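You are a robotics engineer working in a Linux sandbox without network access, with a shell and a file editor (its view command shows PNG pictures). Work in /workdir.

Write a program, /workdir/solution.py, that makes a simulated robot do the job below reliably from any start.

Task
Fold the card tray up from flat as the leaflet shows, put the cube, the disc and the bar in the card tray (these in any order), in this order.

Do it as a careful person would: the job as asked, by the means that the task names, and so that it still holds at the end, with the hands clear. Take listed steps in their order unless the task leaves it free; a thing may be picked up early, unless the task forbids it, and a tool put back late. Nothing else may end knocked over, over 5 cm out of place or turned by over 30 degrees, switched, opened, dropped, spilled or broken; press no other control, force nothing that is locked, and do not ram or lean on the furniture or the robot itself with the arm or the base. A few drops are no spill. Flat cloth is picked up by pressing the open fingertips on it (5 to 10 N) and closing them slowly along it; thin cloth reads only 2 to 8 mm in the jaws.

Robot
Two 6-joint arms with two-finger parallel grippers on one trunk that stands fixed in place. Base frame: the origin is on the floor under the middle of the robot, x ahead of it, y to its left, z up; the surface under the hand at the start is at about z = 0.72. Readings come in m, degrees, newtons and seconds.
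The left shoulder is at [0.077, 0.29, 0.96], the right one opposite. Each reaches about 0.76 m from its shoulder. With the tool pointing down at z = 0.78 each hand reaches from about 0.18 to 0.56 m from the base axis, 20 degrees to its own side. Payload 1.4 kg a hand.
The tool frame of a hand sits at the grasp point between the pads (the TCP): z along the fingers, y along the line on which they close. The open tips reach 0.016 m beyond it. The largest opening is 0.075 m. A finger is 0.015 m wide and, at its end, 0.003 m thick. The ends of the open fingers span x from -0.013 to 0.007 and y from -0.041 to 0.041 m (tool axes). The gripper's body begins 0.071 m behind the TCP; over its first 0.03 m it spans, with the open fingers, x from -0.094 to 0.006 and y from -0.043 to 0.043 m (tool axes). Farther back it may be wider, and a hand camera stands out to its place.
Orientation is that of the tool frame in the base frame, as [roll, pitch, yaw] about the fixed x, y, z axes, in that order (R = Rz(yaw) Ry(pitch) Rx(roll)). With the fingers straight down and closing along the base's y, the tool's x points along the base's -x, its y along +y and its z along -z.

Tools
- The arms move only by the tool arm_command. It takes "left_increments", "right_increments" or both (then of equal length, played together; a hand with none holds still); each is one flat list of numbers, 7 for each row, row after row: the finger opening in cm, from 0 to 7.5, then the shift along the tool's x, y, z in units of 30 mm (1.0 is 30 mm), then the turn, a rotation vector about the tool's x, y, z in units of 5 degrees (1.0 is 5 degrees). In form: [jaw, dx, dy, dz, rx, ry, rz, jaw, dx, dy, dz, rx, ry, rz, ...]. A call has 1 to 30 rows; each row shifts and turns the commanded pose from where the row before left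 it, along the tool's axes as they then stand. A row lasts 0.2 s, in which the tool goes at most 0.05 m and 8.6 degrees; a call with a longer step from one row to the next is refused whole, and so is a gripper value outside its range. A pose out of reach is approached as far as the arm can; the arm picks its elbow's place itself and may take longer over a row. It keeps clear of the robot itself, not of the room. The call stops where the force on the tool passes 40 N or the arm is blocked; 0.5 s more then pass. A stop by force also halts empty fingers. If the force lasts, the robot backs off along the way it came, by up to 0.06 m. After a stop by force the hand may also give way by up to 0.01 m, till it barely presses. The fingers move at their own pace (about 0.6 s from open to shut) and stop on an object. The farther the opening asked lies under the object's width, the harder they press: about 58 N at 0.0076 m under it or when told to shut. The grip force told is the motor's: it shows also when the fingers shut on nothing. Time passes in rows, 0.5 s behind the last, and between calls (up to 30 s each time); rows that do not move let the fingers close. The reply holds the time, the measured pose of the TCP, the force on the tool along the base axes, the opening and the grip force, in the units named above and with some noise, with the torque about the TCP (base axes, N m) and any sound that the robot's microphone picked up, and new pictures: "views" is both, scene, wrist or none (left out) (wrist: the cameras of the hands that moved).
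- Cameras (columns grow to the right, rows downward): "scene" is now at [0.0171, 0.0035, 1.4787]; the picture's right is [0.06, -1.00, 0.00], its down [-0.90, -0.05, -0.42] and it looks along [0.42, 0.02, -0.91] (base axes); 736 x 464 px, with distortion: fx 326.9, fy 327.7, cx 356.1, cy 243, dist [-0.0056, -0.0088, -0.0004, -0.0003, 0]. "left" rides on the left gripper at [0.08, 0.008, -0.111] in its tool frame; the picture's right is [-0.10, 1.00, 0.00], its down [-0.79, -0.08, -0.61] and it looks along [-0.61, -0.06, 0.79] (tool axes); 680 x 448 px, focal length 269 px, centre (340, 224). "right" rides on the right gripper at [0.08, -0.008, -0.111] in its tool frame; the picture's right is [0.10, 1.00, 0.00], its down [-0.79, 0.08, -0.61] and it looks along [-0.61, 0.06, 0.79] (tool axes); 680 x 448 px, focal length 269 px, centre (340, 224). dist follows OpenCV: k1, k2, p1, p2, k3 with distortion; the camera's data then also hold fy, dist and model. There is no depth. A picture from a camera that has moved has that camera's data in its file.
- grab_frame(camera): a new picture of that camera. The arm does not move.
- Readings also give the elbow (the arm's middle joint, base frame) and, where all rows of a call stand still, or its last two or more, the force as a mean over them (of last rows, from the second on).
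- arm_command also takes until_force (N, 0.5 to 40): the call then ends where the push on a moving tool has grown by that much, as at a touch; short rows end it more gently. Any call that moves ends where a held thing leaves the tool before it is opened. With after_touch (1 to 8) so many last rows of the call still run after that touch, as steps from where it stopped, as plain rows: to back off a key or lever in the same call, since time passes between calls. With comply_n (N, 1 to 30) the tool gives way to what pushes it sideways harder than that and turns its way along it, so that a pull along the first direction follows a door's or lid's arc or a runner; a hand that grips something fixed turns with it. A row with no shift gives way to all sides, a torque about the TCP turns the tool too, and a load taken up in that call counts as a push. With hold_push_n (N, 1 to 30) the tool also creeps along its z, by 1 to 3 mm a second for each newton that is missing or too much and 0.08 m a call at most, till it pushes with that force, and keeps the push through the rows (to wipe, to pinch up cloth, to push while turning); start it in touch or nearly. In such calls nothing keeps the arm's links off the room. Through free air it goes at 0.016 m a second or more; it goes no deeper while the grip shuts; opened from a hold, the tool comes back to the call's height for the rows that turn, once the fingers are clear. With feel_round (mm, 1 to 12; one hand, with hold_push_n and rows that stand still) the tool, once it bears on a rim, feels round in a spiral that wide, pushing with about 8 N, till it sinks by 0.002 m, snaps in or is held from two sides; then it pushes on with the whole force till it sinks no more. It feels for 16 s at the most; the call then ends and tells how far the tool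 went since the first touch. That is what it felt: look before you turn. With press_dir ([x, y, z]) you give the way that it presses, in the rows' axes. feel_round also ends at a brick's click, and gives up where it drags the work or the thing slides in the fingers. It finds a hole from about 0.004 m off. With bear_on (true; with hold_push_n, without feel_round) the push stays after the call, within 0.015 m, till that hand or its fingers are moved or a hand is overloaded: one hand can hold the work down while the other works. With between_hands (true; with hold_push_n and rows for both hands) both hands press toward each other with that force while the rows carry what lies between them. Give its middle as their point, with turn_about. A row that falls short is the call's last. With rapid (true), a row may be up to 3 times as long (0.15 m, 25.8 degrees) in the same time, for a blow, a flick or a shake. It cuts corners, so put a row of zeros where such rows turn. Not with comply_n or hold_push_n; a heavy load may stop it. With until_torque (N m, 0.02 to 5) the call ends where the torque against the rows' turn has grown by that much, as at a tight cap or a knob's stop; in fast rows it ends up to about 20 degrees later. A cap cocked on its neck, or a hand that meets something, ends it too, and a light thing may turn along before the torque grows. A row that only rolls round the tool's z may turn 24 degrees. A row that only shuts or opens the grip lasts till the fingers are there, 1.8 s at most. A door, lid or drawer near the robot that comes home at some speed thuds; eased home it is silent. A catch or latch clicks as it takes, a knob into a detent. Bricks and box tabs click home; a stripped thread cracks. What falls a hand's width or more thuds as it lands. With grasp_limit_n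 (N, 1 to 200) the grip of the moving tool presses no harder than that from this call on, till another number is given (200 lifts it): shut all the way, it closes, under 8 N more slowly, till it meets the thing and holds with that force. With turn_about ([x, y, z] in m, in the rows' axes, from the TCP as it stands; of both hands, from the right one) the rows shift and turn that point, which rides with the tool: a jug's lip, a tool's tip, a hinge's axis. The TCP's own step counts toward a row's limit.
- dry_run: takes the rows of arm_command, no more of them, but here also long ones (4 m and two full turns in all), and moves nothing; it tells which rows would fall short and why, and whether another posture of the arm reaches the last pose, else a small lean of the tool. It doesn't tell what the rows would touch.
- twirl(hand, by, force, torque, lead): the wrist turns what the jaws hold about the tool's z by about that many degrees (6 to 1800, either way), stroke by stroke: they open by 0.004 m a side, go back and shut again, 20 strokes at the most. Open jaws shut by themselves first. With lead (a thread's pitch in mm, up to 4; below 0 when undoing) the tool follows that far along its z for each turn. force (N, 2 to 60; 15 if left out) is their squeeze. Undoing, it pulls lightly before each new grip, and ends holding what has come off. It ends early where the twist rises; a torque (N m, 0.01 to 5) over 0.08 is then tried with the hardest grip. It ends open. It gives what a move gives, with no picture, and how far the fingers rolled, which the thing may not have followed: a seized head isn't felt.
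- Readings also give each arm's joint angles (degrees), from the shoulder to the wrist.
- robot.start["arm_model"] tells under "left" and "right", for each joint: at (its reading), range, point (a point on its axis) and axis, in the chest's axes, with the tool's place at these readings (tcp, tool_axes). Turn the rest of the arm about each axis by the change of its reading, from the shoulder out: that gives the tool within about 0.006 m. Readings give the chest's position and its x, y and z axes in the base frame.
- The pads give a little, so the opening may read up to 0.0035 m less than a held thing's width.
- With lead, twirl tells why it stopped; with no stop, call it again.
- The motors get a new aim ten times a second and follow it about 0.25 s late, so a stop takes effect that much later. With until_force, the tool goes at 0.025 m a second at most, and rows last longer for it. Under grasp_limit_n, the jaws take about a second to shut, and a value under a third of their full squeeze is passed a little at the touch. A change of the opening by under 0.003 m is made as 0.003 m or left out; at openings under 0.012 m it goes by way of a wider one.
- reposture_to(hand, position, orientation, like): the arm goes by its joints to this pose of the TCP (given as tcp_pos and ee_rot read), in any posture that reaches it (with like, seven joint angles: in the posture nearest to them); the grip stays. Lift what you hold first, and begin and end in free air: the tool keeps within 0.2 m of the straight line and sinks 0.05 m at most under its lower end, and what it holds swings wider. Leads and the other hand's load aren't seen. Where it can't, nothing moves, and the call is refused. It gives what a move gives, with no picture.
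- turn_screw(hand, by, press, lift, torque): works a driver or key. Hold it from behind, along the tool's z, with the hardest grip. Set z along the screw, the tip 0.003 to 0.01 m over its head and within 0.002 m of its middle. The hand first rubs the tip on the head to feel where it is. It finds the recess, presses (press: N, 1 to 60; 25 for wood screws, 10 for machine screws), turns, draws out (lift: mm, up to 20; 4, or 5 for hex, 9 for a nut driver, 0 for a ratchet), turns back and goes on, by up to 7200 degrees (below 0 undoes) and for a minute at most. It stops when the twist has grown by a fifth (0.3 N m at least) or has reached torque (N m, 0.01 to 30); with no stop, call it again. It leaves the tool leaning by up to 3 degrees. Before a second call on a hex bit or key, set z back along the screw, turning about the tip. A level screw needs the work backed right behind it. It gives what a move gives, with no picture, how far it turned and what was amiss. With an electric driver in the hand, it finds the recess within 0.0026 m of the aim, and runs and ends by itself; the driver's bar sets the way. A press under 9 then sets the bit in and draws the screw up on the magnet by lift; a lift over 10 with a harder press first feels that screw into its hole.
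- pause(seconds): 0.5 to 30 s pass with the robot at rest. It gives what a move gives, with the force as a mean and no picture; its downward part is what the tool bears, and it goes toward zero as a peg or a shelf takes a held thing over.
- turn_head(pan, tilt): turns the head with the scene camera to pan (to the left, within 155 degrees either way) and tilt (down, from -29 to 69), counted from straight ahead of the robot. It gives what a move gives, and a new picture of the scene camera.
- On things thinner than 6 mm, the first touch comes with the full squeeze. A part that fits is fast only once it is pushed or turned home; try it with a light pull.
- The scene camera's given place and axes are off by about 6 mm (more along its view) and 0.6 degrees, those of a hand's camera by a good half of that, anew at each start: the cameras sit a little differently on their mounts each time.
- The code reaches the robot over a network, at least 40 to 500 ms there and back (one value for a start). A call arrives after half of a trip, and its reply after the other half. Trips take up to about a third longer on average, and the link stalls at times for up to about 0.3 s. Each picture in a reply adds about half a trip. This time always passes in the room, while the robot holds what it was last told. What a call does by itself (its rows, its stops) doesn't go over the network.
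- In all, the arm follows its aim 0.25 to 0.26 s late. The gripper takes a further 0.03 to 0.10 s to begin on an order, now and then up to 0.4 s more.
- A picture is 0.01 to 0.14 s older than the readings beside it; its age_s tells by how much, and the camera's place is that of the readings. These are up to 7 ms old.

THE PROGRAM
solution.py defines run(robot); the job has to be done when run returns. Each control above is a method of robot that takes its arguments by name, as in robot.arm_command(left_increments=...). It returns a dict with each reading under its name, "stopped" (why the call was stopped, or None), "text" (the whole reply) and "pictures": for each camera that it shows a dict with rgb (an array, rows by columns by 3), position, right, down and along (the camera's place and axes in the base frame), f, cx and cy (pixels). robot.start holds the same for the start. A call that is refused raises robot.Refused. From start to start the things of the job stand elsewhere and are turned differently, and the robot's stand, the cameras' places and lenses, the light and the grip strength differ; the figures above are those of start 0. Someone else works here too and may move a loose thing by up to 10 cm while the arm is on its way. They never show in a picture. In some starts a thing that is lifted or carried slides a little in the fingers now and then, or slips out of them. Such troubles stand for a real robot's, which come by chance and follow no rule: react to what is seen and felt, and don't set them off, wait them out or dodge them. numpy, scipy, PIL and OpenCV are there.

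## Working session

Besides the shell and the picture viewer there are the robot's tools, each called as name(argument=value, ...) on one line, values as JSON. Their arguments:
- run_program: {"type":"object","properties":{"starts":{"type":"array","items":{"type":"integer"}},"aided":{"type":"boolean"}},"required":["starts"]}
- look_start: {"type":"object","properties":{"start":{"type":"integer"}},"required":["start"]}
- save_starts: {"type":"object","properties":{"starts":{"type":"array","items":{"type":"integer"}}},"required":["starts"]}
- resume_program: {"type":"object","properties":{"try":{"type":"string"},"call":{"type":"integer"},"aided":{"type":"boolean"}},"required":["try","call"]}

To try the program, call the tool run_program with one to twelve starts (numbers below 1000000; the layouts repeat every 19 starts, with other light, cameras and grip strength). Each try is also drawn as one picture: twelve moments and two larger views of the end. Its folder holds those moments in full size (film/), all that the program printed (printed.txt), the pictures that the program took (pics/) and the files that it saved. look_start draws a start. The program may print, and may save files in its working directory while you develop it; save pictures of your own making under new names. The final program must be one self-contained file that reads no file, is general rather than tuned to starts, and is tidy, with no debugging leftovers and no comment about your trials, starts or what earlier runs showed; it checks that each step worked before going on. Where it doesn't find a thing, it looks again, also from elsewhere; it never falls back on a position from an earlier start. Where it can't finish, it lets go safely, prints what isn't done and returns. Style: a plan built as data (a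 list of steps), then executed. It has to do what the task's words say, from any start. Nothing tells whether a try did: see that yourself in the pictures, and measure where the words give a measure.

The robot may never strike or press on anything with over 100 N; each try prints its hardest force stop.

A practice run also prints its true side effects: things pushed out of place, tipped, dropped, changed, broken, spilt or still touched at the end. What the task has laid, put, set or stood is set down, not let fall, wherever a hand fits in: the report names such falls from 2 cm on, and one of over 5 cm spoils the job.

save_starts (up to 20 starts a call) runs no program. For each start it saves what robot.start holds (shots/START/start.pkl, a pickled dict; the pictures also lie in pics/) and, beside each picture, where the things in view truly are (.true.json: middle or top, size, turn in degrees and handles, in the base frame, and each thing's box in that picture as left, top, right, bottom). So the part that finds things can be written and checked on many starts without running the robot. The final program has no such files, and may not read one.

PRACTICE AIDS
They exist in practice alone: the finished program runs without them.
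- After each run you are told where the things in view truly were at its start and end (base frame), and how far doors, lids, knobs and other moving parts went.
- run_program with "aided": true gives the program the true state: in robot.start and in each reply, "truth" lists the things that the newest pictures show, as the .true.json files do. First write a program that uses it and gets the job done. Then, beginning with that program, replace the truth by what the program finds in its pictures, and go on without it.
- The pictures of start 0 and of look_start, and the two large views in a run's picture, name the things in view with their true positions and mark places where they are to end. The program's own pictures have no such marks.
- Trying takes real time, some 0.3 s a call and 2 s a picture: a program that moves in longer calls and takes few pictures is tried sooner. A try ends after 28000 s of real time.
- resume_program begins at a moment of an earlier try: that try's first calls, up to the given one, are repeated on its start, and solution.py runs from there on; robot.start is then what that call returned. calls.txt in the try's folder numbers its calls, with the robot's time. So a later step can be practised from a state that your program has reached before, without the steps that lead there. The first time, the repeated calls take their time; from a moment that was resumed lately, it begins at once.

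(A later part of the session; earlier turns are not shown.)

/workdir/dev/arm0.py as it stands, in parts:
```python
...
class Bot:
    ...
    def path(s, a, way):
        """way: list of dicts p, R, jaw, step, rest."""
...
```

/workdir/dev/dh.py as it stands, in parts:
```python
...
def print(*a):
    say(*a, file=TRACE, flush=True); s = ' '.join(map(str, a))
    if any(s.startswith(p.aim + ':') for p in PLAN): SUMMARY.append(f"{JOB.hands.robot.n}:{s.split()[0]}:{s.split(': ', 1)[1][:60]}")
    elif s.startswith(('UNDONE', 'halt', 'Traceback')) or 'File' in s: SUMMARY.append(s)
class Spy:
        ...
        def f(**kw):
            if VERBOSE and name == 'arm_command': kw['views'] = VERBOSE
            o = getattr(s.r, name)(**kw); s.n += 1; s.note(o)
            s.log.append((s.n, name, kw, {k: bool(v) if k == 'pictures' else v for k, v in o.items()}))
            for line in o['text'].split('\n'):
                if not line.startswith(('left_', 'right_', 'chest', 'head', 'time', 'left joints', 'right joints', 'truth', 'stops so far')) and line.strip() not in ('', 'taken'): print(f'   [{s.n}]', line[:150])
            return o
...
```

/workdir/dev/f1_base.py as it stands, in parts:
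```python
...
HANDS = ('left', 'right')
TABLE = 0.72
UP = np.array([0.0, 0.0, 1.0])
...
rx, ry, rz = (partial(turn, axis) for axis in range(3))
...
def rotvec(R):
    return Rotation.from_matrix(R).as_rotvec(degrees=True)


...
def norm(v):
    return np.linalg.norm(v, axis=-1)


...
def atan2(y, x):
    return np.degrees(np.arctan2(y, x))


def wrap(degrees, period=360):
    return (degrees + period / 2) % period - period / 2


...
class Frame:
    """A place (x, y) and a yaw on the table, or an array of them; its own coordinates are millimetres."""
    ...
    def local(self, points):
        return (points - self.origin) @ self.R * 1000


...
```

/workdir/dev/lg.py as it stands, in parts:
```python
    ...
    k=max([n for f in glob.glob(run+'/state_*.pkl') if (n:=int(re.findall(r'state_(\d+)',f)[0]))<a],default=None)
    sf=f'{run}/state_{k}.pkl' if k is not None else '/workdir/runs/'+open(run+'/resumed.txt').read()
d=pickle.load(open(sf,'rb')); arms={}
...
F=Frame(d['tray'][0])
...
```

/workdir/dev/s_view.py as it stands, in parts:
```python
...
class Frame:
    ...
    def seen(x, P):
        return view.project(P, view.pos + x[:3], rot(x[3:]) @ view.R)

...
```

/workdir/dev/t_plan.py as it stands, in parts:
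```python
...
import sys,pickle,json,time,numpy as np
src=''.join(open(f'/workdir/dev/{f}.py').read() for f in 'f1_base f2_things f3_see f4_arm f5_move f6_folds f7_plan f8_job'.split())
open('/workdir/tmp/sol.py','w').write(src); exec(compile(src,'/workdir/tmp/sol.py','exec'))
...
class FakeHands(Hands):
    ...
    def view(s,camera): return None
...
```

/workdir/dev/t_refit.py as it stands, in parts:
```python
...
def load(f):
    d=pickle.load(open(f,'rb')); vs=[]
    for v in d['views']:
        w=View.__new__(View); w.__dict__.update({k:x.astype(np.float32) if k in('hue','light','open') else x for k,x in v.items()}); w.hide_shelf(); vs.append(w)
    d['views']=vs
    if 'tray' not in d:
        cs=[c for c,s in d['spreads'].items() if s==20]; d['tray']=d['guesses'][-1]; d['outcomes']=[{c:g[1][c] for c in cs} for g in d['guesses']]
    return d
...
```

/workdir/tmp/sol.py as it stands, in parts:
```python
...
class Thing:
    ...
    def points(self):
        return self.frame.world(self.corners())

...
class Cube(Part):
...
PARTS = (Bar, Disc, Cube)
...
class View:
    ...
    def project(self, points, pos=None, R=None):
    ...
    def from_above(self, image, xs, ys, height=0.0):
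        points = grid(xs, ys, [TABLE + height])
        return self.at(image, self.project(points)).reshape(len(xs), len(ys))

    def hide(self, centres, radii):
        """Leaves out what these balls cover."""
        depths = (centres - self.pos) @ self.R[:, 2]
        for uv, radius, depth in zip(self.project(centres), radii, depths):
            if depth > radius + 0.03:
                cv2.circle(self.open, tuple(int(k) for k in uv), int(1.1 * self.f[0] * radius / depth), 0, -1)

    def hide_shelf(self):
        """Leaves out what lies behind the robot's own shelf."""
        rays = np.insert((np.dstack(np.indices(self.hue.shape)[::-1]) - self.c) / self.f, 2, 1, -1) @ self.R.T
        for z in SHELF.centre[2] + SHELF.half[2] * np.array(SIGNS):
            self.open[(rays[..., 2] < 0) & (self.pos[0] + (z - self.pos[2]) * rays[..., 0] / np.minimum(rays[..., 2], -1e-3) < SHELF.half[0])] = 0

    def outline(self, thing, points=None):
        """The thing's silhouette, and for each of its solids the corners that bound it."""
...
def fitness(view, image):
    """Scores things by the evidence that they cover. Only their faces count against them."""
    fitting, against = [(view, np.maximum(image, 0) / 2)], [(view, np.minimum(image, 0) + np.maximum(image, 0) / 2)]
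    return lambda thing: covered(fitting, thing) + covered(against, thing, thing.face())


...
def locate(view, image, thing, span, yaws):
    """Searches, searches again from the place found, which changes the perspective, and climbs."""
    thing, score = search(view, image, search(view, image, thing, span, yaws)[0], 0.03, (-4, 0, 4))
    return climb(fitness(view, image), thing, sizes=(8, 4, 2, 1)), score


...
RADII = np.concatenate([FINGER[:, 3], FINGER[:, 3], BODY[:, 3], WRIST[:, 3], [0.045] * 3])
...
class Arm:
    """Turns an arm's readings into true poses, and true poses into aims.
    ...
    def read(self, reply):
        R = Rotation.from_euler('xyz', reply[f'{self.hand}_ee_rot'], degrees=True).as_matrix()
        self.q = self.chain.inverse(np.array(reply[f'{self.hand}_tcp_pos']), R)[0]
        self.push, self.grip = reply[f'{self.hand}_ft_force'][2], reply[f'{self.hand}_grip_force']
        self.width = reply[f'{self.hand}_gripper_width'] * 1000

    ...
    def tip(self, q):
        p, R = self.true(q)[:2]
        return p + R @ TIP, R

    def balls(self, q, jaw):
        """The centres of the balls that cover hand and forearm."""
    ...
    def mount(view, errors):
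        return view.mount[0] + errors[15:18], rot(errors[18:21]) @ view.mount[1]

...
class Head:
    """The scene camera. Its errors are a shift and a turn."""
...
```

```bash
cd /workdir/dev; cat t_spot.py; cat > /workdir/dev/t_grip.py <<'E'
"""dev: where the tip was, in the hand's heading frame, relative to the true part (less the tray's offset) at each part grip"""
import os,sys,pickle,glob,re,numpy as np
exec(''.join(open(f'/workdir/dev/{f}.py').read() for f in 'f1_base f2_things f3_see f4_arm'.split()))
np.set_printoptions(precision=1,suppress=True,linewidth=200)
for run in sorted(sum([glob.glob(f'/workdir/runs/{a}*') for a in sys.argv[1:]],[])):
    d=pickle.load(open(max(glob.glob(run+'/state_*.pkl'),key=lambda f:int(re.findall(r'state_(\d+)',f)[0])),'rb')); arms={}
    for h,v in zip(HANDS,d['arms']): arms[h]=Arm(d['start'],h); arms[h].__dict__.update(v)
    off=np.r_[d['tray'][0][:2]-d['known']['card tray']['centre'][:2],0]; known={}; was=1
    for n,name,kw,o in pickle.load(open(run+'/log.pkl','rb')):
        if o.get('pictures'): known.update({t['name']:t for t in o.get('truth',[])})
        for h in [h for h in HANDS if f'{h}_increments' in kw]:
            jaw=kw[f'{h}_increments'][-7]; arm=arms[h]; arm.read(o); p,R=arm.tip(arm.q)
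            if jaw==0 and was and p[2]<0.75:
                for k in ('cube','disc','bar'):
                    if k in known and norm((e:=p-off-known[k]['centre'])[:2])<0.04:
                        hd,t,r=Rotation.from_matrix(R@np.diag([-1,1,-1])).as_euler('ZYX',degrees=True)
                        print(os.path.basename(run),n,h[0],k,'tip-part (along,left,up)',e@rz(hd)*1000,f'z {1000*(p[2]-TABLE):.1f} h{hd:.0f} t{-t:.0f} r{r:.0f} askew {wrap(hd-known[k]["yaw"],90):.0f} width {arm.width:.1f}')
            was=jaw
E
python t_grip.py 078
```

```text
"""dev: python t_spot.py [-d] RUNDIR... -> part fits in the pictures of the put stage (errors along/across the line of sight, less the tray's error)"""
import sys,pickle,json,glob,re,numpy as np
exec(''.join(open(f'/workdir/dev/{f}.py').read() for f in 'f1_base f2_things f3_see f4_arm'.split()))
np.set_printoptions(precision=1,suppress=True,linewidth=200)
ims=[]; cam=sys.argv[1]
for run in [a for a in sys.argv[2:] if a[0]!='-']:
    S=sorted(glob.glob(run+'/state_*.pkl'),key=lambda f:int(re.findall(r'state_(\d+)',f)[0])); d=pickle.load(open(S[-1],'rb')); arms={}
    for h,v in zip(HANDS,d['arms']): arms[h]=Arm(d['start'],h); arms[h].__dict__.update(v)
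    head=Head(); head.__dict__.update(d['head']); off=d['tray'][0][:2]-d['known']['card tray']['centre'][:2]
    G=pickle.load(open(run+'/log.pkl','rb')); F=sorted(glob.glob(run+'/pics/*.png'),key=lambda f:int(f.split('/')[-1].split('_')[0])); F=F[-sum(bool(g[3].get('pictures')) for g in G):]; k=-1; last={}; done=set()
    for n,name,kw,o in G:
        last={**last,**o}
        if not o.get('pictures'): continue
        k+=1; c=kw.get('camera','scene')
        if (c=='scene')!=(cam=='scene') or n<70: continue
        for a in arms.values(): a.read(last)
        for kind in PARTS:
            t=[t for t in o['truth'] if t['name']==kind.name]
            if not t: continue
            t=t[0]; key=(kind,*np.round(t['centre'][:2],2),c)
            if key in done or c!='scene' and norm(arms[c].tip(arms[c].q)[0]-t['centre'])>0.1: continue
            done.add(key); pic=json.load(open(F[k][:-3]+'json')); pic['rgb']=cv2.imread(F[k])[...,::-1]; v=(head if c=='scene' else arms[c]).view(pic)
            for a in arms.values(): v.hide(a.balls(a.q,a.width),RADII+.003)
            P=kind((*t['centre'][:2]+off,t['yaw']+90*(kind is Bar))); E=v.part(kind); seen,sc=locate(v,E,P,0.04,np.arange(-P.period/2,P.period/2,7.5))
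            e=(seen.frame.origin-P.frame.origin)@rz(atan2(*(P.frame.origin-v.pos)[1::-1]))*1000
            print(run[-10:],n,c,kind.name,np.round(t['centre'],2)*100,'err',e[:2],f'{wrap(seen.frame.yaw-P.frame.yaw,P.period):.0f} score {sc:.2f}')
            im=np.clip(pic['rgb'][...,::-1]*1.5,0,255).astype(np.uint8).copy(); ev=cv2.cvtColor(((E+1)*127).astype(np.uint8),cv2.COLOR_GRAY2BGR)
            r=20 if c=='scene' else 70; z=70/r; x,y=v.project(P.frame.origin+UP*.01).astype(int); crop=lambda i:cv2.resize(cv2.getRectSubPix(i,(2*r,2*r),(float(x)-.5,float(y)-.5)),(140,140),interpolation=cv2.INTER_CUBIC)
            im,ev=crop(im),crop(ev)
            for th,col in((P,(0,255,0)),(seen,(0,0,255))):
                uv=(v.project(th.points())-(x-r,y-r)+.5)*z; cv2.polylines(ev,[uv[v.outline(th)[1][0]].astype(np.int32)],True,col,1)
            ims.append(np.vstack([im,ev]))
while len(ims)%9: ims.append(ims[0]*0)
cv2.imwrite('/workdir/tmp/a.png',np.vstack([np.hstack(ims[i:i+9]) for i in range(0,len(ims),9)]))
078_start12 494 l bar tip-part (along,left,up) [-22.2  -7.8   8.8] z 17.8 h-85 t50 r35 askew -26 width 0.0
078_start12 505 l bar tip-part (along,left,up) [-22.8 -13.1   5.5] z 14.5 h-90 t50 r34 askew -33 width 0.0
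078_start12 514 l bar tip-part (along,left,up) [-25.9 -13.4   4.6] z 13.6 h-91 t52 r38 askew -24 width 17.3
078_start12 527 r bar tip-part (along,left,up) [-5.  -0.5 -7. ] z 2.0 h-71 t0 r-0 askew -14 width 17.6
078_start12 541 r disc tip-part (along,left,up) [-6.4 -0.  -8.8] z 1.2 h60 t34 r1 askew -40 width 44.6
078_start12 555 l cube tip-part (along,left,up) [-5.   1.7 -5.3] z 10.7 h-54 t24 r0 askew 1 width 32.8
078_start12 566 l cube tip-part (along,left,up) [-6.8  1.  -4.6] z 11.4 h-55 t24 r0 askew -2 width 32.8
078_start16 531 l bar tip-part (along,left,up) [-19.1  11.    7.2] z 16.2 h-94 t49 r35 askew -2 width 17.1
078_start16 544 r bar tip-part (along,left,up) [-7.1 -0.1 -4.6] z 4.4 h-67 t-0 r0 askew -0 width 17.4
078_start16 556 r disc tip-part (along,left,up) [ 0.3 -1.7 -4.6] z 5.4 h102 t34 r-0 askew -6 width 44.7
078_start16 569 l cube tip-part (along,left,up) [-0.2  0.1 -5.1] z 10.9 h-7 t44 r0 askew -2 width 32.7
078_start3 525 l bar tip-part (along,left,up) [ 0.8  0.2 -5.3] z 3.7 h36 t24 r0 askew -1 width 17.5
078_start3 539 r disc tip-part (along,left,up) [ 1.  -2.5 -5.7] z 4.3 h17 t44 r0 askew -22 width 44.6
078_start3 552 r disc tip-part (along,left,up) [-0.1  0.4 -5.1] z 4.9 h-50 t34 r-0 askew -0 width 44.9
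078_start3 566 l cube tip-part (along,left,up) [ 5.   0.7 -5.5] z 10.5 h-62 t44 r0 askew 13 width 32.6
078_start3 580 r cube tip-part (along,left,up) [ 0.3  0.7 -9.7] z 9.3 h90 t12 r0 askew 0 width 32.6
078_start4 469 l bar tip-part (along,left,up) [-3.9 -3.1 -3. ] z 6.0 h77 t24 r-0 askew -1 width 17.5
078_start4 483 r disc tip-part (along,left,up) [-6.3 -2.2 -6.1] z 3.9 h75 t34 r0 askew -2 width 44.8
078_start4 497 l cube tip-part (along,left,up) [-13.1   2.7  -4.2] z 11.8 h-89 t34 r1 askew 16 width 33.8
078_start5 455 l bar tip-part (along,left,up) [-0.7  1.2 -8. ] z 1.0 h19 t34 r0 askew -1 width 17.6
078_start5 468 l disc tip-part (along,left,up) [ 3.3  3.8 -3.7] z 6.3 h-83 t34 r0 askew 28 width 44.4
078_start5 480 r cube tip-part (along,left,up) [-3.9 -0.6 -3.8] z 12.2 h26 t45 r0 askew -16 width 32.8
```

```bash
cd /workdir/dev; python t_spot.py hand ../runs/078_start{3,4,5,12,16} | cut -c1-110; python lg.py 078:12 488 495 | cut -c1-140; python lg.py 078:12 510 515 | cut -c1-140
```

```text
078_start3 520 left bar [54. 10. 73.] err [1.8 0.5] 0 score 0.92
078_start3 527 left bar [45. -8. 80.] err [76.8  0.6] -11 score 0.42
078_start3 534 right disc [69. -9. 73.] err [ 0.3 -0.2] -3 score 0.92
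078_start3 543 right disc [ 59. -18.  73.] err [-1.3  2. ] 2 score 0.92
078_start3 554 right bar [45. -8. 73.] err [2.4 3.6] 0 score 0.80
078_start3 554 right disc [ 45. -13.  80.] err [-38.3  29.5] 2 score 0.26
078_start3 561 left cube [64.  4. 74.] err [ 0.7 -1.2] -3 score 0.82
078_start3 568 left cube [45. -2. 80.] err [141.7  -2.1] 40 score -0.09
078_start3 571 left cube [45. -3. 74.] err [19.1  2.1] -1 score 0.19
078_start3 575 right cube [45. -3. 74.] err [2.  0.3] -1 score 0.87
078_start4 464 left bar [50. 13. 73.] err [-2.8 -1.2] 0 score 0.90
078_start4 471 left bar [ 36. -15.  80.] err [56.6  0.2] 7 score 0.47
078_start4 478 right disc [56.  4. 73.] err [-7.5 -3.4] 3 score 0.88
078_start4 485 right bar [ 36. -15.  73.] err [0. 0.] 0 score 0.84
078_start4 485 right disc [ 36. -10.  80.] err [-64.3  10.8] -7 score 0.21
078_start4 492 left cube [57. 17. 74.] err [-6.1  3.9] -2 score 0.83
078_start4 500 left cube [ 35. -22.  80.] err [134.6 -45.5] -5 score -0.09
078_start4 503 left cube [ 36. -22.  74.] err [ 6.1 -1.1] -4 score 0.88
078_start5 450 left bar [65. 17. 73.] err [-0.4 -0.5] 0 score 0.85
078_start5 458 left bar [35. -4. 80.] err [95.7 -3.6] 12 score 0.35
078_start5 465 left disc [56.  5. 73.] err [0.9 1.1] 7 score 0.89
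078_start5 470 left disc [35. -9. 79.] err [-26.6 -25.6] -5 score 0.30
078_start5 477 right cube [68. -6. 74.] err [-9.3  0.2] -3 score 0.90
078_start5 483 right bar [35. -4. 73.] err [ 3.7 -1.5] -2 score 0.80
078_start5 483 right cube [36.  2. 79.] err [109.6   7.1] -44 score 0.51
078_start5 486 right bar [36. -4. 73.] err [ 2. -2.] 0 score 0.75
078_start5 486 right cube [37.  3. 74.] err [-3.8  0.1] 0 score 0.91
78_start12 489 left bar [74. -2. 73.] err [-6.6 -0.8] 0 score 0.87
78_start12 500 left bar [73. -2. 73.] err [-7.9 -2.1] 0 score 0.85
78_start12 518 left bar [50.  1. 73.] err [-4.5  0.5] 0 score 0.91
78_start12 522 right bar [50.  1. 73.] err [-1.1  1.6] 0 score 0.92
78_start12 529 right bar [ 38. -12.  80.] err [25. -6.] -24 score 0.39
78_start12 536 right disc [ 64. -12.  73.] err [-5.5 -3.1] -1 score 0.89
78_start12 543 right disc [37. -6. 80.] err [-39.   29.7] -3 score 0.34
78_start12 546 right bar [ 39. -12.  73.] err [ 4.7 -0.4] 0 score 0.85
78_start12 550 left cube [54. 10. 74.] err [-6.2  0.3] 0 score 0.94
78_start12 564 left cube [54. 11. 74.] err [-6.3  0.7] -1 score 0.93
78_start12 569 left bar [ 39. -12.  73.] err [-3.2 -2.3] 0 score 0.79
78_start12 569 left cube [ 40. -17.  80.] err [102.6  -3.7] 28 score 0.34
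78_start16 526 left bar [71.  1. 73.] err [2.6 1.3] 0 score 0.93
78_start16 535 left bar [50. -7. 73.] err [-5.5 -0.2] 0 score 0.93
78_start16 539 right bar [50. -7. 73.] err [-1.   0.1] 0 score 0.90
78_start16 546 right bar [ 38. -20.  80.] err [27.5 -1.4] -16 score 0.37
78_start16 553 right disc [49.  8. 73.] err [-0.5 -0.7] 3 score 0.89
78_start16 558 right disc [ 36. -15.  80.] err [-30.9  31.1] -1 score 0.30
78_start16 561 right disc [ 37. -15.  73.] err [6.2 0.7] 4 score 0.92
78_start16 565 left cube [55. 20. 74.] err [-3.1 -1. ] -0 score 0.90
78_start16 572 left bar [ 38. -20.  73.] err [0. 0.] 0 score 0.82
78_start16 572 left cube [ 39. -25.  80.] err [161.8 -11.6] 34 score -0.10
78_start16 575 left cube [ 39. -26.  74.] err [-2.6 -1.4] 1 score 0.92
488 l 20 tip [  55.7 -348.6   79. ] h177 t50 r32 F [4.6 5.6 0.2] jaw 42/41.9 g0  
490 l 9 tip [  62.3 -354.2   15.5] h178 t50 r31 F [5.3 8.1 2.9] jaw 42/41.9 g0  
491 l 3 tip [  64.8 -354.6    7.7] h177 t50 r32 F [ -6.5 -10.   -3.7] jaw 42/41.9 g0  
492 l 3 tip [  66.2 -357.7   13.6] h176 t50 r33 F [ -7.4 -10.3  -4.5] jaw 42/41.9 g0  
493 l 3 tip [  64.7 -361.9   22. ] h175 t50 r35 F [5.2 9.  4.4] jaw 42/41.9 g0  
494 l 6 tip [  65.9 -360.9   17.8] h176 t50 r35 F [-2.8 -4.7 -1.2] jaw 0/0.0 g37  
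495 l 5 tip [  63.5 -367.5   31.4] h173 t50 r38 F [5.5 7.2 1.9] jaw 30/30.1 g0  
510 l 20 tip [  63.7 -359.    72.6] h175 t51 r35 F [ 6.  10.8  2.9] jaw 42/41.8 g0  
512 l 9 tip [  73.8 -359.4    7.7] h173 t51 r34 F [4.  7.3 3.5] jaw 42/41.8 g0  
513 l 3 tip [  72.8 -361.5    9.9] h172 t52 r35 F [-1.  -1.   1.8] jaw 42/41.8 g0  
514 l 6 tip [  69.9 -364.1   13.6] h170 t52 r38 F [1.4 2.7 2. ] jaw 0/17.3 g53  
515 l 23 tip [ 139.6 -120.5   27. ] h176 t50 r33 F [-1.9 -3.4 -4.8] jaw 0/17.3 g53  
```

View /workdir/tmp/a.png

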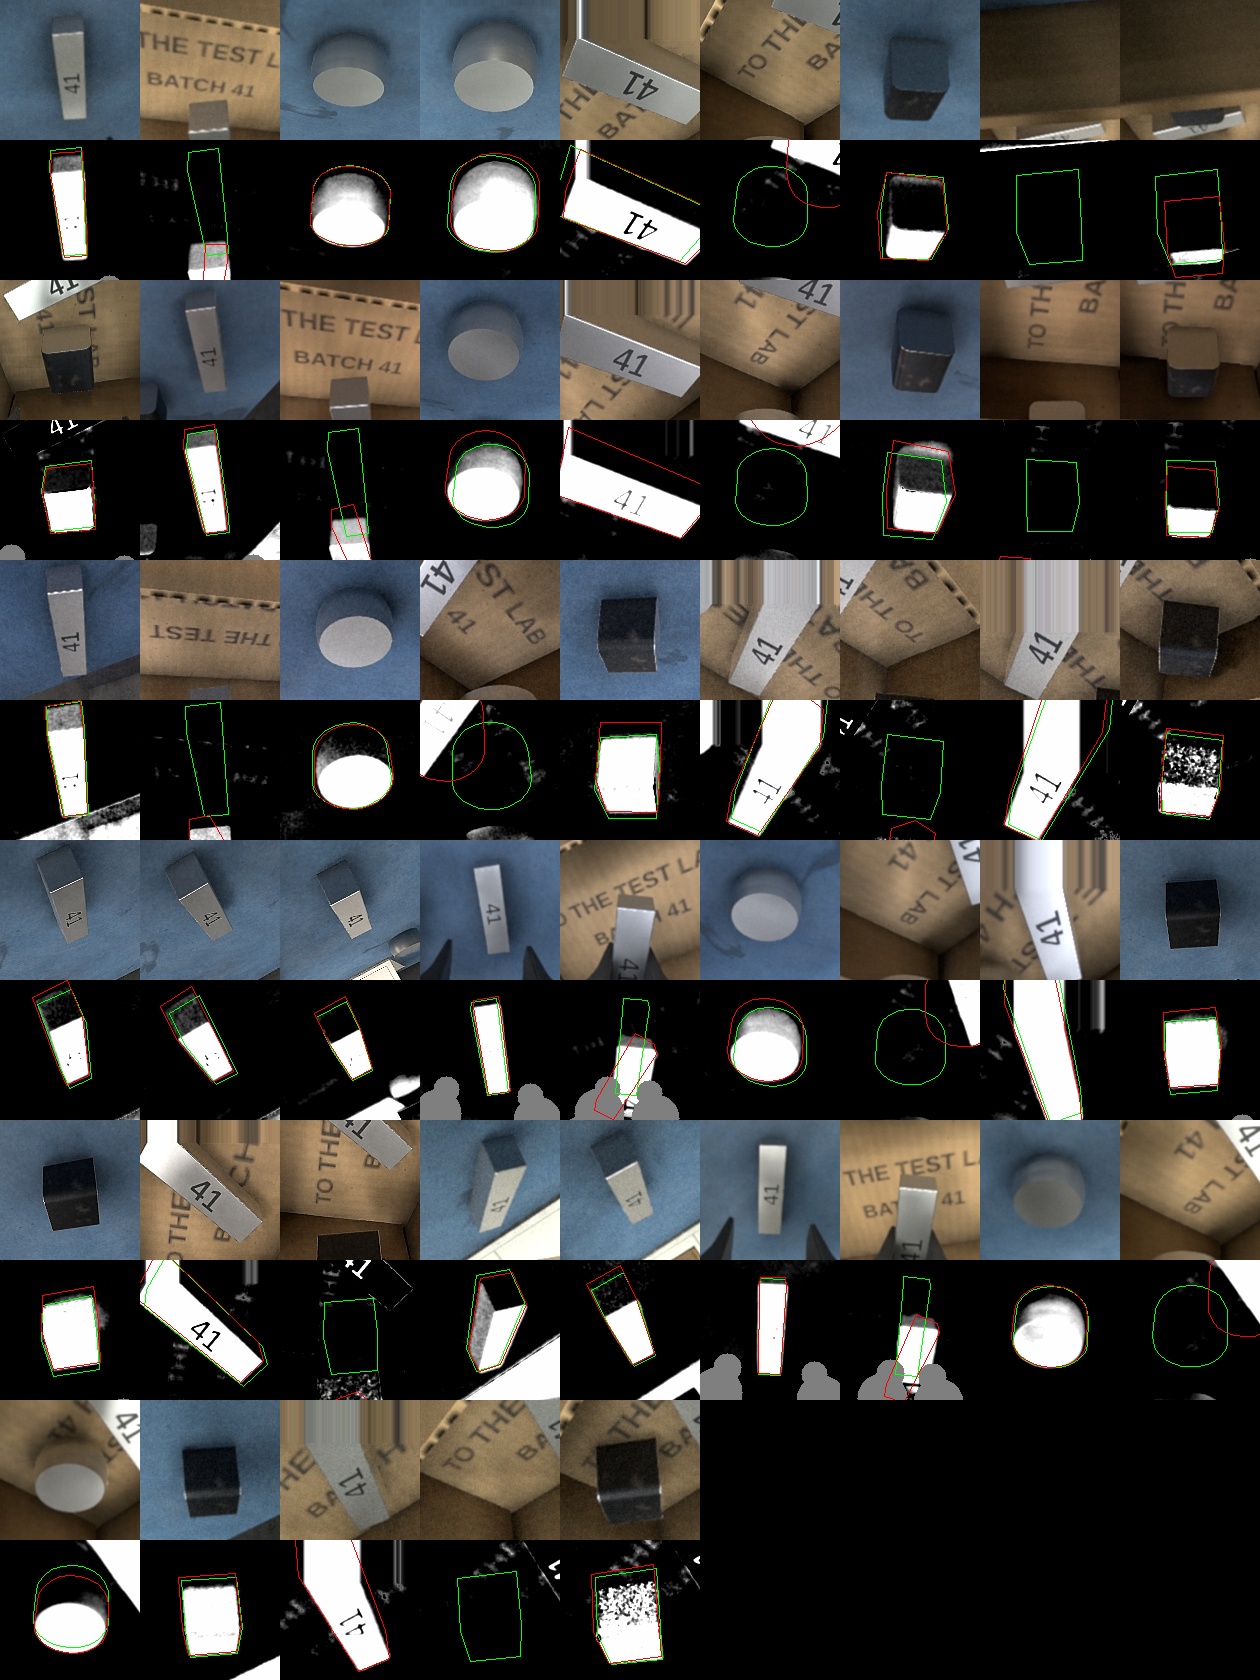

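```bash
cd /workdir/dev; python lg.py 078:4 491 503 | cut -c1-140; python - <<'E'
import pickle,numpy as np
exec(''.join(open(f'/workdir/dev/{f}.py').read() for f in 'f1_base f2_things f3_see f4_arm'.split()))
np.set_printoptions(precision=2,suppress=True,linewidth=200)
d=pickle.load(open('/workdir/runs/078_start4/state_490.pkl','rb')); F=Frame(d['tray'][0]); off=np.r_[d['tray'][0][:2]-d['known']['card tray']['centre'][:2],0]
print(F.local(d['known']['cube']['centre']+off), F.local(np.r_[d['parts']['cube'][:2],.73]))
import glob
for s in (1,3,4,5,12,16):
    d=pickle.load(open(f'/workdir/runs/078_start{s}/state_42.pkl','rb'))
    for a in d['arms']: print(s,a['hand'][0],(a['errors']-Arm.USUAL)/Arm.SPREAD)
E
```

```text
491 l 15 tip [ 342.1 -153.9   81.5] h-170 t33 r1 F [-0.2  1.2  1. ] jaw 57/57.0 g0  
493 l 3 tip [ 354.9 -157.7   76.8] h-170 t33 r-0 F [ 1.3 -9.3 -1.7] jaw 57/57.0 g0  
495 l 9 tip [ 362.8 -154.    14. ] h-170 t34 r1 F [-0.8  5.3  2. ] jaw 57/57.0 g0  
496 l 3 tip [ 361.2 -154.2   10.9] h-169 t34 r1 F [-0.1 -1.1  1.3] jaw 57/57.0 g0  
497 l 6 tip [ 360.  -156.6   11.8] h-170 t34 r1 F [-0.   4.5  2.3] jaw 0/33.8 g56  
498 l 30 tip [ 86.  -46.9  76.3] h-166 t33 r-1 F [ 4.2  8.3 -1.7] jaw 0/33.7 g56  
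499 l 12 tip [-52.7   3.6  76.6] h-165 t33 r-1 F [ 8.6  7.6 -2.7] jaw 0/33.7 g57  
501 l 10 tip [-55.    0.8  16.5] h-165 t34 r-0 F [ 8.3  9.2 11.1] jaw 0/33.7 g56  
502 l 7 tip [-56.   -0.1  75.8] h-165 t34 r0 F [ 0.6  0.8 -2.5] jaw 57/56.8 g0  
[ 346.61 -156.38   16.  ] [ 340.78 -151.06   10.  ]
1 l [-0.93  0.6  -0.43  0.1  -0.78  0.08 -0.8  -0.11 -0.03  0.5  -0.6  -1.24 -0.53 -0.34  0.1  -0.24  0.57 -0.01 -0.29 -0.88  0.73]
1 r [-0.58  0.13  0.59  1.66 -0.44 -0.22  1.93 -0.46 -0.51  0.22 -0.86 -0.3   0.05 -0.43  0.12  0.55  0.23 -1.63 -0.61  0.82 -1.22]
3 l [-0.34 -0.23 -0.63 -0.22 -0.37 -0.95 -0.59  0.26  0.01  1.02 -0.01 -0.73 -0.29  0.35 -0.14  0.35  0.97 -1.61  1.2  -0.27 -0.06]
3 r [-0.1   0.24  0.18 -0.27 -0.03 -0.8  -0.2   0.59  0.01 -0.37 -0.6  -1.03 -1.05 -0.33 -0.59  0.46 -0.52 -0.65  0.48 -0.59 -0.18]
4 l [-0.18  1.24 -0.58 -1.3   0.08  1.29 -1.06 -0.47  0.97  0.23 -0.65 -1.38 -0.65  0.21 -0.63  0.39  0.84 -1.43  0.35 -0.15 -0.24]
4 r [ 0.01  0.28 -0.02 -0.67  0.81 -1.15 -0.15  0.69  0.21 -0.35 -0.81 -0.29 -0.8   0.35  0.36  0.01  0.02 -1.01 -0.65  0.39  1.26]
5 l [ 0.15 -0.58  0.5  -0.17  0.17  0.15  0.44 -0.35 -0.15  0.53 -0.25 -0.06 -0.58 -0.9   0.35 -0.57 -0.09  0.07 -0.39 -0.21  0.35]
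5 r [ 0.28  0.24  0.55 -0.83  0.65  0.19 -0.8   0.56  0.02 -0.06 -1.47  0.17 -1.13  0.21  0.59 -0.04  0.54 -1.67  0.61 -0.25 -0.44]
12 l [-0.14 -0.37 -0.4   0.92  0.27 -1.14  0.26  0.97 -0.99  1.06 -0.98  0.5   0.55  0.31 -1.64  0.6  -0.83 -1.18 -0.34  0.12 -2.02]
12 r [-0.32  0.27  0.01  1.05 -0.56  0.78  1.28 -1.1  -0.43  0.27 -1.1  -0.43  2.07 -0.12  1.68  0.06 -0.69 -2.13 -1.02  0.89 -0.82]
16 l [-0.07  0.    0.04 -0.57  0.08  1.01  0.31 -0.39 -0.26  1.   -1.46 -0.97  0.79 -0.52  0.52  0.01 -0.73 -1.42 -0.81 -0.6  -1.01]
16 r [ 0.19  0.69 -0.5  -0.05  0.4  -1.77 -0.04  0.43 -0.03  0.18 -0.49 -1.01 -0.86 -0.03 -0.06  0.08 -0.52 -0.86  0.28 -0.62 -0.56]
```

```bash
cd /workdir/dev; cat > t_pic.py <<'E'
"""dev: view(run, n) -> the View of call n, with calibration and hidden arms; load(run, n) -> state"""
import sys,pickle,json,glob,re,os,numpy as np
exec(''.join(open(f'/workdir/dev/{f}.py').read() for f in 'f1_base f2_things f3_see f4_arm f5_move f6_folds f7_plan f8_job'.split()))
np.set_printoptions(precision=1,suppress=True,linewidth=200)
def load(run,n=9999):
    run='/workdir/runs/'+run.replace(':','_start')
    k=max(k for f in glob.glob(run+'/state_*.pkl') if (k:=int(re.findall(r'state_(\d+)',f)[0]))<n); return pickle.load(open(f'{run}/state_{k}.pkl','rb'))
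def views(run):
    d=load(run); run='/workdir/runs/'+run.replace(':','_start'); arms={}
    for h,v in zip(HANDS,d['arms']): arms[h]=Arm(d['start'],h); arms[h].__dict__.update(v)
    head=Head(); head.__dict__.update(d['head'])
    G=pickle.load(open(run+'/log.pkl','rb')); F=sorted(glob.glob(run+'/pics/*.png'),key=lambda f:int(f.split('/')[-1].split('_')[0])); F=F[-sum(bool(g[3].get('pictures')) for g in G):]; k=-1; last={}; out={}
    for n,name,kw,o in G:
        last={**last,**o}
        if not o.get('pictures'): continue
        k+=1
        def make(c=kw.get('camera','scene'),f=F[k],last=last):
            for a in arms.values(): a.read(last)
            pic=json.load(open(f[:-3]+'json')); pic['rgb']=cv2.imread(f)[...,::-1]; v=(head if c=='scene' else arms[c]).view(pic); v.hide_shelf(); v.rgb=pic['rgb']; v.truth={t['name']:t for t in last.get('truth',[])}
            for a in arms.values(): v.hide(a.balls(a.q,a.width),RADII+.003)
            return v
        make.camera=kw.get('camera','scene'); out[n]=make
    return out
def paint(v,things,image=None,r=None,z=3):
    im=np.clip(v.rgb[...,::-1]*1.5,0,255).astype(np.uint8).copy() if image is None else cv2.cvtColor(((image+1)*127).astype(np.uint8),cv2.COLOR_GRAY2BGR)
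    x,y=v.project(things[0].frame.origin+UP*.01).astype(int) if r else (0,0)
    if r: im=cv2.getRectSubPix(im,(2*r,2*r),(float(x)-.5,float(y)-.5))
    im=cv2.resize(im,None,fx=z,fy=z,interpolation=cv2.INTER_CUBIC)
    for th,col in zip(things,((0,255,0),(0,0,255),(255,128,0))):
        uv=(v.project(th.points())-((x-r,y-r) if r else 0)+.5)*z
        for h in v.outline(th)[1]: cv2.polylines(im,[uv[h].astype(np.int32)],True,col,1)
    return im
E
python - <<'E'
from t_pic import *
V=views('078:4'); d=load('078:4',491); ims=[]
part=Cube(d['parts']['cube']); off=d['tray'][0][:2]-d['known']['card tray']['centre'][:2]; T=Cube((*d['known']['cube']['centre'][:2]+off,d['known']['cube']['yaw']))
for n in (492,494):
    v=V[n](); E=v.part(Cube); seen,sc=locate(v,E,part,0.04,np.arange(-45,45,7.5)); f=fitness(v,E); print(n,(seen.frame.pose-T.frame.pose)*(1000,1000,1),sc,f(seen),f(T)); part=seen
    ims+=[paint(v,[T,seen],None,60),paint(v,[T,seen],E,60)]
cv2.imwrite('/workdir/tmp/a.png',np.hstack(ims))
E
```

```text
492 [ 4.2  6.1 91.5] 0.8192893266677856 1722.396307795978 1023.999838693533
494 [-1.3 15.7 92.5] 0.6809988617897034 1142.2607727428367 -110.51545894518495
```

View /workdir/tmp/a.png

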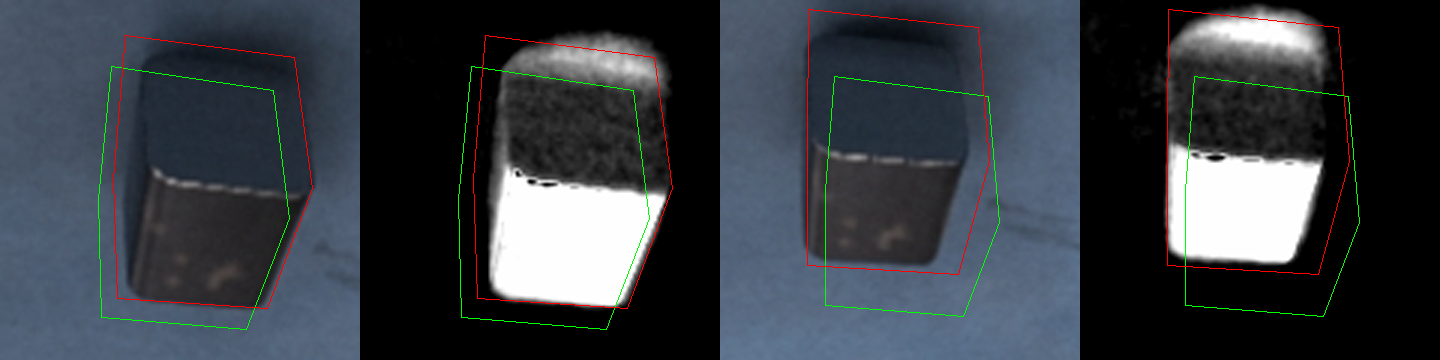

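```bash
cd /workdir/dev; python - <<'E'
from t_pic import *
np.set_printoptions(precision=3)
G={g[0]:g for g in pickle.load(open('/workdir/runs/078_start4/log.pkl','rb'))}
for n in range(491,498):
    o=G[n][3]; print(n,G[n][1],o.get('time_s'),o.get('left_tcp_pos'),o.get('left_ee_rot'),o.get('left_joint angles'),[ (t['centre'],t['yaw']) for t in o.get('truth',[]) if t['name']=='cube'] if o.get('pictures') else '')
V=views('078:4'); ims=[]
for n in (492,494):
    v=V[n](); print(v.pos,v.mount[0],rotvec(v.mount[1])); ims.append(np.clip(v.rgb[...,::-1]*1.5,0,255).astype(np.uint8))
cv2.imwrite('/workdir/tmp/a.png',np.hstack(ims))
F=sorted(glob.glob('/workdir/runs/078_start4/pics/*left.json'),key=lambda f:int(f.split('/')[-1].split('_')[0]))
for f in F[-4:]: j=json.load(open(f)); print(f[-14:],j.get('age_s'),j['position'])
E
```

```text
491 arm_command 1339.1 [0.5666, 0.1717, 0.819] [-175.7, 32.9, 96.8] [8.2, 65.4, 0.0, 41.6, 68.4, 57.2, -74.9] 
492 grab_frame None None None None [([0.575, 0.168, 0.736], -15.0)]
493 arm_command 1340.8 [0.5728, 0.1834, 0.8148] [-174.5, 32.9, 96.9] [6.8, 72.1, 0.0, 29.3, 76.3, 56.8, -77.3] 
494 grab_frame None None None None [([0.575, 0.168, 0.736], -15.0)]
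495 arm_command 1343.4 [0.5706, 0.1913, 0.7516] [-175.5, 33.1, 97.2] [5.9, 71.1, 0.0, 45.7, 59.9, 56.7, -77.2] 
496 arm_command 1344.6 [0.5706, 0.1898, 0.7485] [-175.4, 33.4, 97.3] [6.0, 71.3, 0.0, 46.2, 59.1, 56.5, -77.0] 
497 arm_command 1346.6 [0.5727, 0.1883, 0.7493] [-175.8, 33.8, 97.2] [6.1, 71.6, 0.0, 45.5, 59.1, 56.2, -76.9] 
[0.584 0.299 0.87 ] [ 0.081  0.008 -0.111] [-28.585 -31.252  91.722]
[0.592 0.312 0.865] [ 0.082  0.008 -0.111] [-28.559 -31.333  91.638]
/537_left.json 0.132 [0.5676, 0.3011, 0.8674]
/539_left.json 0.135 [0.5762, 0.3131, 0.8628]
/545_left.json 0.11 [0.348, -0.059, 0.8661]
/548_left.json 0.108 [0.3498, -0.0616, 0.8632]
```

View /workdir/tmp/a.png

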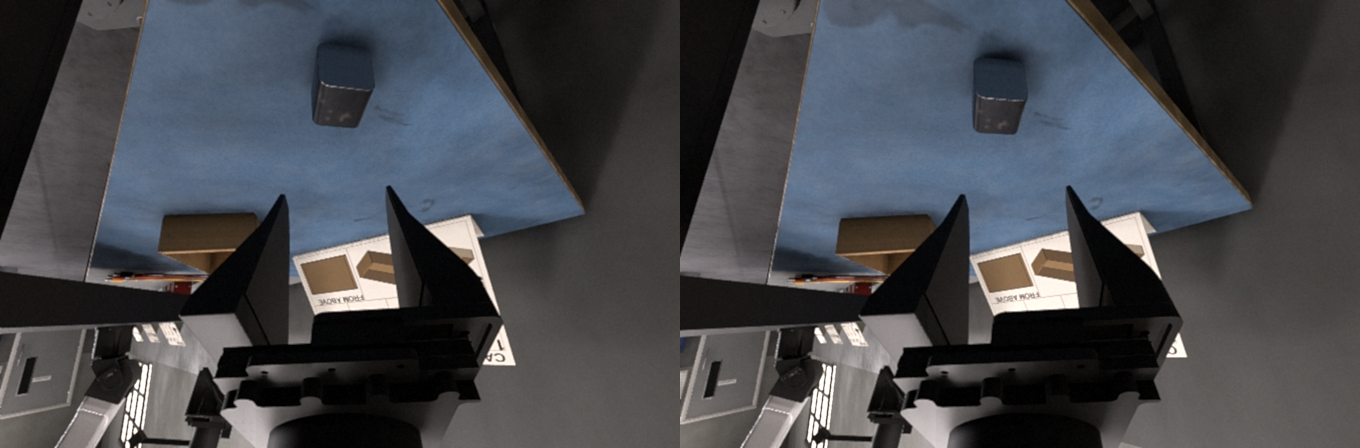

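```bash
cd /workdir/dev; python - <<'E'
from t_pic import *
V=views('078:4'); ims=[]
xs,ys=np.arange(0.42,0.76,0.0007),np.arange(-0.05,0.3,0.0007)
for n in (492,494):
    v=V[n](); im=v.from_above(v.light,xs,ys); ims.append(im)
a,b=[(i-cv2.GaussianBlur(i,(0,0),12)).astype(np.float32) for i in ims]
for (x,y) in ((0.53,0.235),(0.60,0.22),(0.63,0.12),(0.53,0.12),(0.645,0.03)):
    i,j=int((x-.42)/.0007),int((y+.05)/.0007); r=cv2.matchTemplate(b[i-60:i+60,j-60:j+60],a[i-35:i+35,j-35:j+35],cv2.TM_CCOEFF_NORMED); _,s,_,(u,w)=cv2.minMaxLoc(r); print((x,y),(w-25)*.7,(u-25)*.7,round(s,2))
cv2.imwrite('/workdir/tmp/a.png',np.hstack([np.clip(i[::-1,::-1]*2,0,255) for i in ims]))
E
```

```text
(0.53, 0.235) -8.399999999999999 16.099999999999998 0.98
(0.6, 0.22) -14.7 16.799999999999997 0.99
(0.63, 0.12) -13.299999999999999 14.7 0.93
(0.53, 0.12) -8.399999999999999 10.5 0.77
(0.645, 0.03) -14.7 17.5 0.43[ WARN:0@0.347] global loadsave.cpp:1063 imwrite_ Unsupported depth image for selected encoder is fallbacked to CV_8U.
```

View /workdir/tmp/a.png

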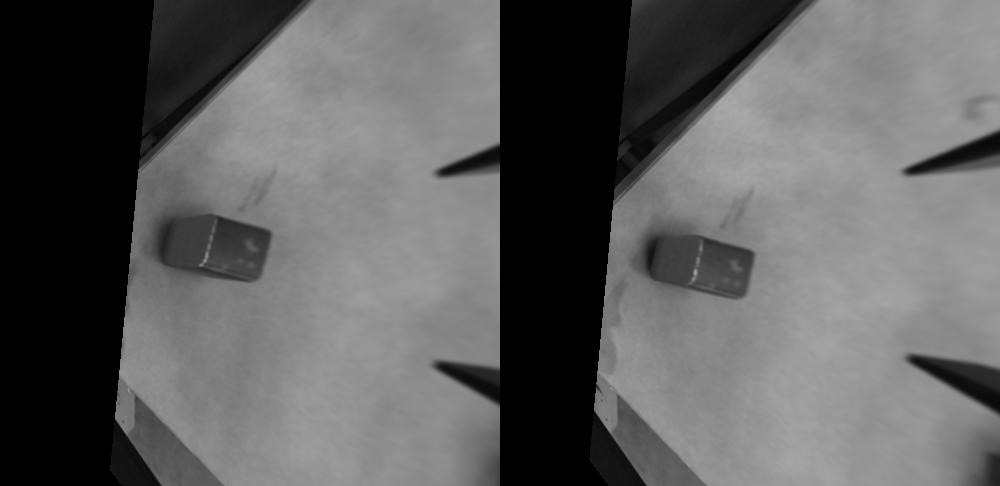

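```bash
cd /workdir/dev; cat > t_hyst.py <<'E'
from t_pic import *
rows=[]
for run in sys.argv[1:]:
    V=views(run); d=load(run); off=d['tray'][0][:2]-d['known']['card tray']['centre'][:2]
    G=pickle.load(open('/workdir/runs/'+run.replace(':','_start')+'/log.pkl','rb')); arms={h:Arm(d['start'],h) for h in HANDS}; last={}; prev={}
    for n,name,kw,o in G:
        for h in HANDS:
            if f'{h}_increments' in kw: prev[h]=arms[h].q; last[h]=len(kw[f'{h}_increments'])//7,o[h+'_ft_force']; arms[h].read(o)
        if n in V and V[n].camera!='scene' and n>300:
            h=V[n].camera; t=[t for t in o['truth'] if t['name'] in('cube','disc','bar') and t['centre'][2]<0.7375 and t['centre'][2] not in (0.732,0.733) and norm(arms[h].tip(arms[h].q)[0]-t['centre'])<0.09]
            if not t: continue
            t=t[0]; kind={k.name:k for k in PARTS}[t['name']]; v=V[n](); P=kind((*t['centre'][:2]+off,t['yaw']+90*(kind is Bar))); seen,sc=locate(v,v.part(kind),P,0.04,np.arange(-P.period/2,P.period/2,7.5))
            e=(seen.frame.origin-P.frame.origin)@rz(atan2(*(P.frame.origin-v.pos)[1::-1]))*1000
            print(run,n,h[0],kind.name,e[:2],'q',arms[h].q.round(),'dq',(arms[h].q-prev[h]).round(),last[h])
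E
python t_hyst.py 078:3 078:4 078:5 078:12 078:16 | sed 's/  */ /g'
```

```text
078:3 520 l bar [1.8 0.5] q [-25. 59. 57. 54. 71. -59.] dq [-15. 80. -65. -14. -20. -59.] (14, [-9.3, 4.3, 0.9])
078:3 534 r disc [ 0.3 -0.2] q [19. 74. 36. 27. 91. 3.] dq [ 44. 95. -84. -42. 1. 3.] (21, [-12.1, -3.9, 0.9])
078:3 543 r disc [-1.3 2. ] q [11. 44. 93. -1. 85. -2.] dq [ 0. -9. -2. 7. -0. -0.] (7, [-0.4, -0.6, -2.7])
078:3 547 r disc [0. 2.5] q [ 18. 61. 52. 52. 120. 66.] dq [ 43. 84. -68. -17. 31. 66.] (17, [-2.0, -0.2, 1.8])
078:3 561 l cube [ 0.7 -1.2] q [-19. 67. 46. 32. 119. 35.] dq [ -9. 90. -76. -38. 29. 36.] (17, [-10.6, 4.4, 1.0])
078:4 464 l bar [-2.8 -1.2] q [ -24. 57. 57. 73. 67. -104.] dq [ -14. 80. -65. 4. -23. -103.] (16, [-8.3, 4.7, 0.3])
078:4 478 r disc [-7.5 -3.4] q [ 30. 75. 27. 52. 64. -37.] dq [ 54. 97. -94. -16. -26. -37.] (21, [-8.1, -3.4, 0.8])
078:4 492 l cube [-6.1 3.9] q [ -8. 65. 41. 68. 123. 75.] dq [ 2. 88. -80. -1. 33. 74.] (15, [-1.2, 0.0, 1.0])
078:4 494 l cube [-16.2 -3.8] q [ -7. 72. 30. 76. 123. 77.] dq [ 1. 6. -12. 7. 0. 2.] (3, [9.4, -0.2, -1.7])
078:5 450 l bar [-0.4 -0.5] q [-17. 69. 39. 43. 71. -31.] dq [ -7. 91. -83. -25. -19. -31.] (16, [3.4, -0.3, 0.7])
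078:5 465 l disc [0.9 1.1] q [-21. 63. 50. 49. 120. 57.] dq [-11. 86. -73. -18. 30. 57.] (15, [10.4, -2.9, -1.7])
078:5 477 r cube [-9.3 0.2] q [19. 70. 42. 26. 80. -8.] dq [ 45. 92. -80. -42. -9. -7.] (26, [-10.0, -5.0, 1.1])
078:12 489 l bar [-6.6 -0.8] q [-24. 79. 31. 11. 107. 37.] dq [-13. 101. -91. -57. 16. 38.] (20, [-6.3, 3.6, 0.2])
078:12 500 l bar [-7.9 -2.1] q [-23. 78. 32. 11. 110. 41.] dq [-12. 101. -92. -55. 21. 42.] (20, [-8.8, 3.2, 1.6])
078:12 511 l bar [-10.1 -2.5] q [-23. 79. 33. 7. 108. 38.] dq [-12. 102. -90. -61. 18. 39.] (20, [-11.6, 4.2, 2.9])
078:12 518 l bar [-4.5 0.5] q [-33. 33. 129. -46. 99. 32.] dq [ 0. -13. 1. 11. 0. -0.] (7, [2.5, -2.7, -2.7])
078:12 522 r bar [-1.1 1.6] q [ 32. 67. 38. 71. 91. 101.] dq [ 57. 89. -83. 2. 1. 101.] (19, [-10.4, -6.3, 0.2])
078:12 536 r disc [-5.5 -3.1] q [ 14. 69. 37. 45. 67. -44.] dq [ 39. 91. -84. -24. -23. -43.] (19, [-11.2, -2.0, 1.0])
078:12 550 l cube [-6.2 0.3] q [-21. 49. 74. 34. 103. 33.] dq [-11. 71. -49. -33. 13. 33.] (14, [-7.9, 2.0, 0.4])
078:12 564 l cube [-6.3 0.7] q [-21. 48. 75. 36. 105. 38.] dq [-11. 70. -48. -32. 15. 38.] (14, [-7.0, 2.0, 1.1])
078:16 526 l bar [2.6 1.3] q [-17. 78. 36. 16. 121. 43.] dq [ -7. 100. -86. -51. 31. 43.] (19, [-11.3, 4.4, 2.2])
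078:16 535 l bar [-5.5 -0.2] q [-37. 42. 108. -26. 103. 31.] dq [ 0. -11. 1. 9. -0. -0.] (7, [1.1, -0.5, -2.8])
078:16 539 r bar [-1. 0.1] q [22. 59. 54. 66. 89. 98.] dq [ 47. 82. -68. -2. -1. 98.] (17, [-9.4, -3.0, 0.0])
078:16 553 r disc [-0.5 -0.7] q [ 35. 69. 38. 58. 58. -58.] dq [ 60. 91. -85. -9. -33. -59.] (22, [2.1, 2.1, -0.3])
078:16 565 l cube [-3.1 -1. ] q [-14. 34. 112. -6. 80. -13.] dq [ -5. 57. -12. -74. -9. -14.] (22, [-5.5, 1.5, 2.8])
```

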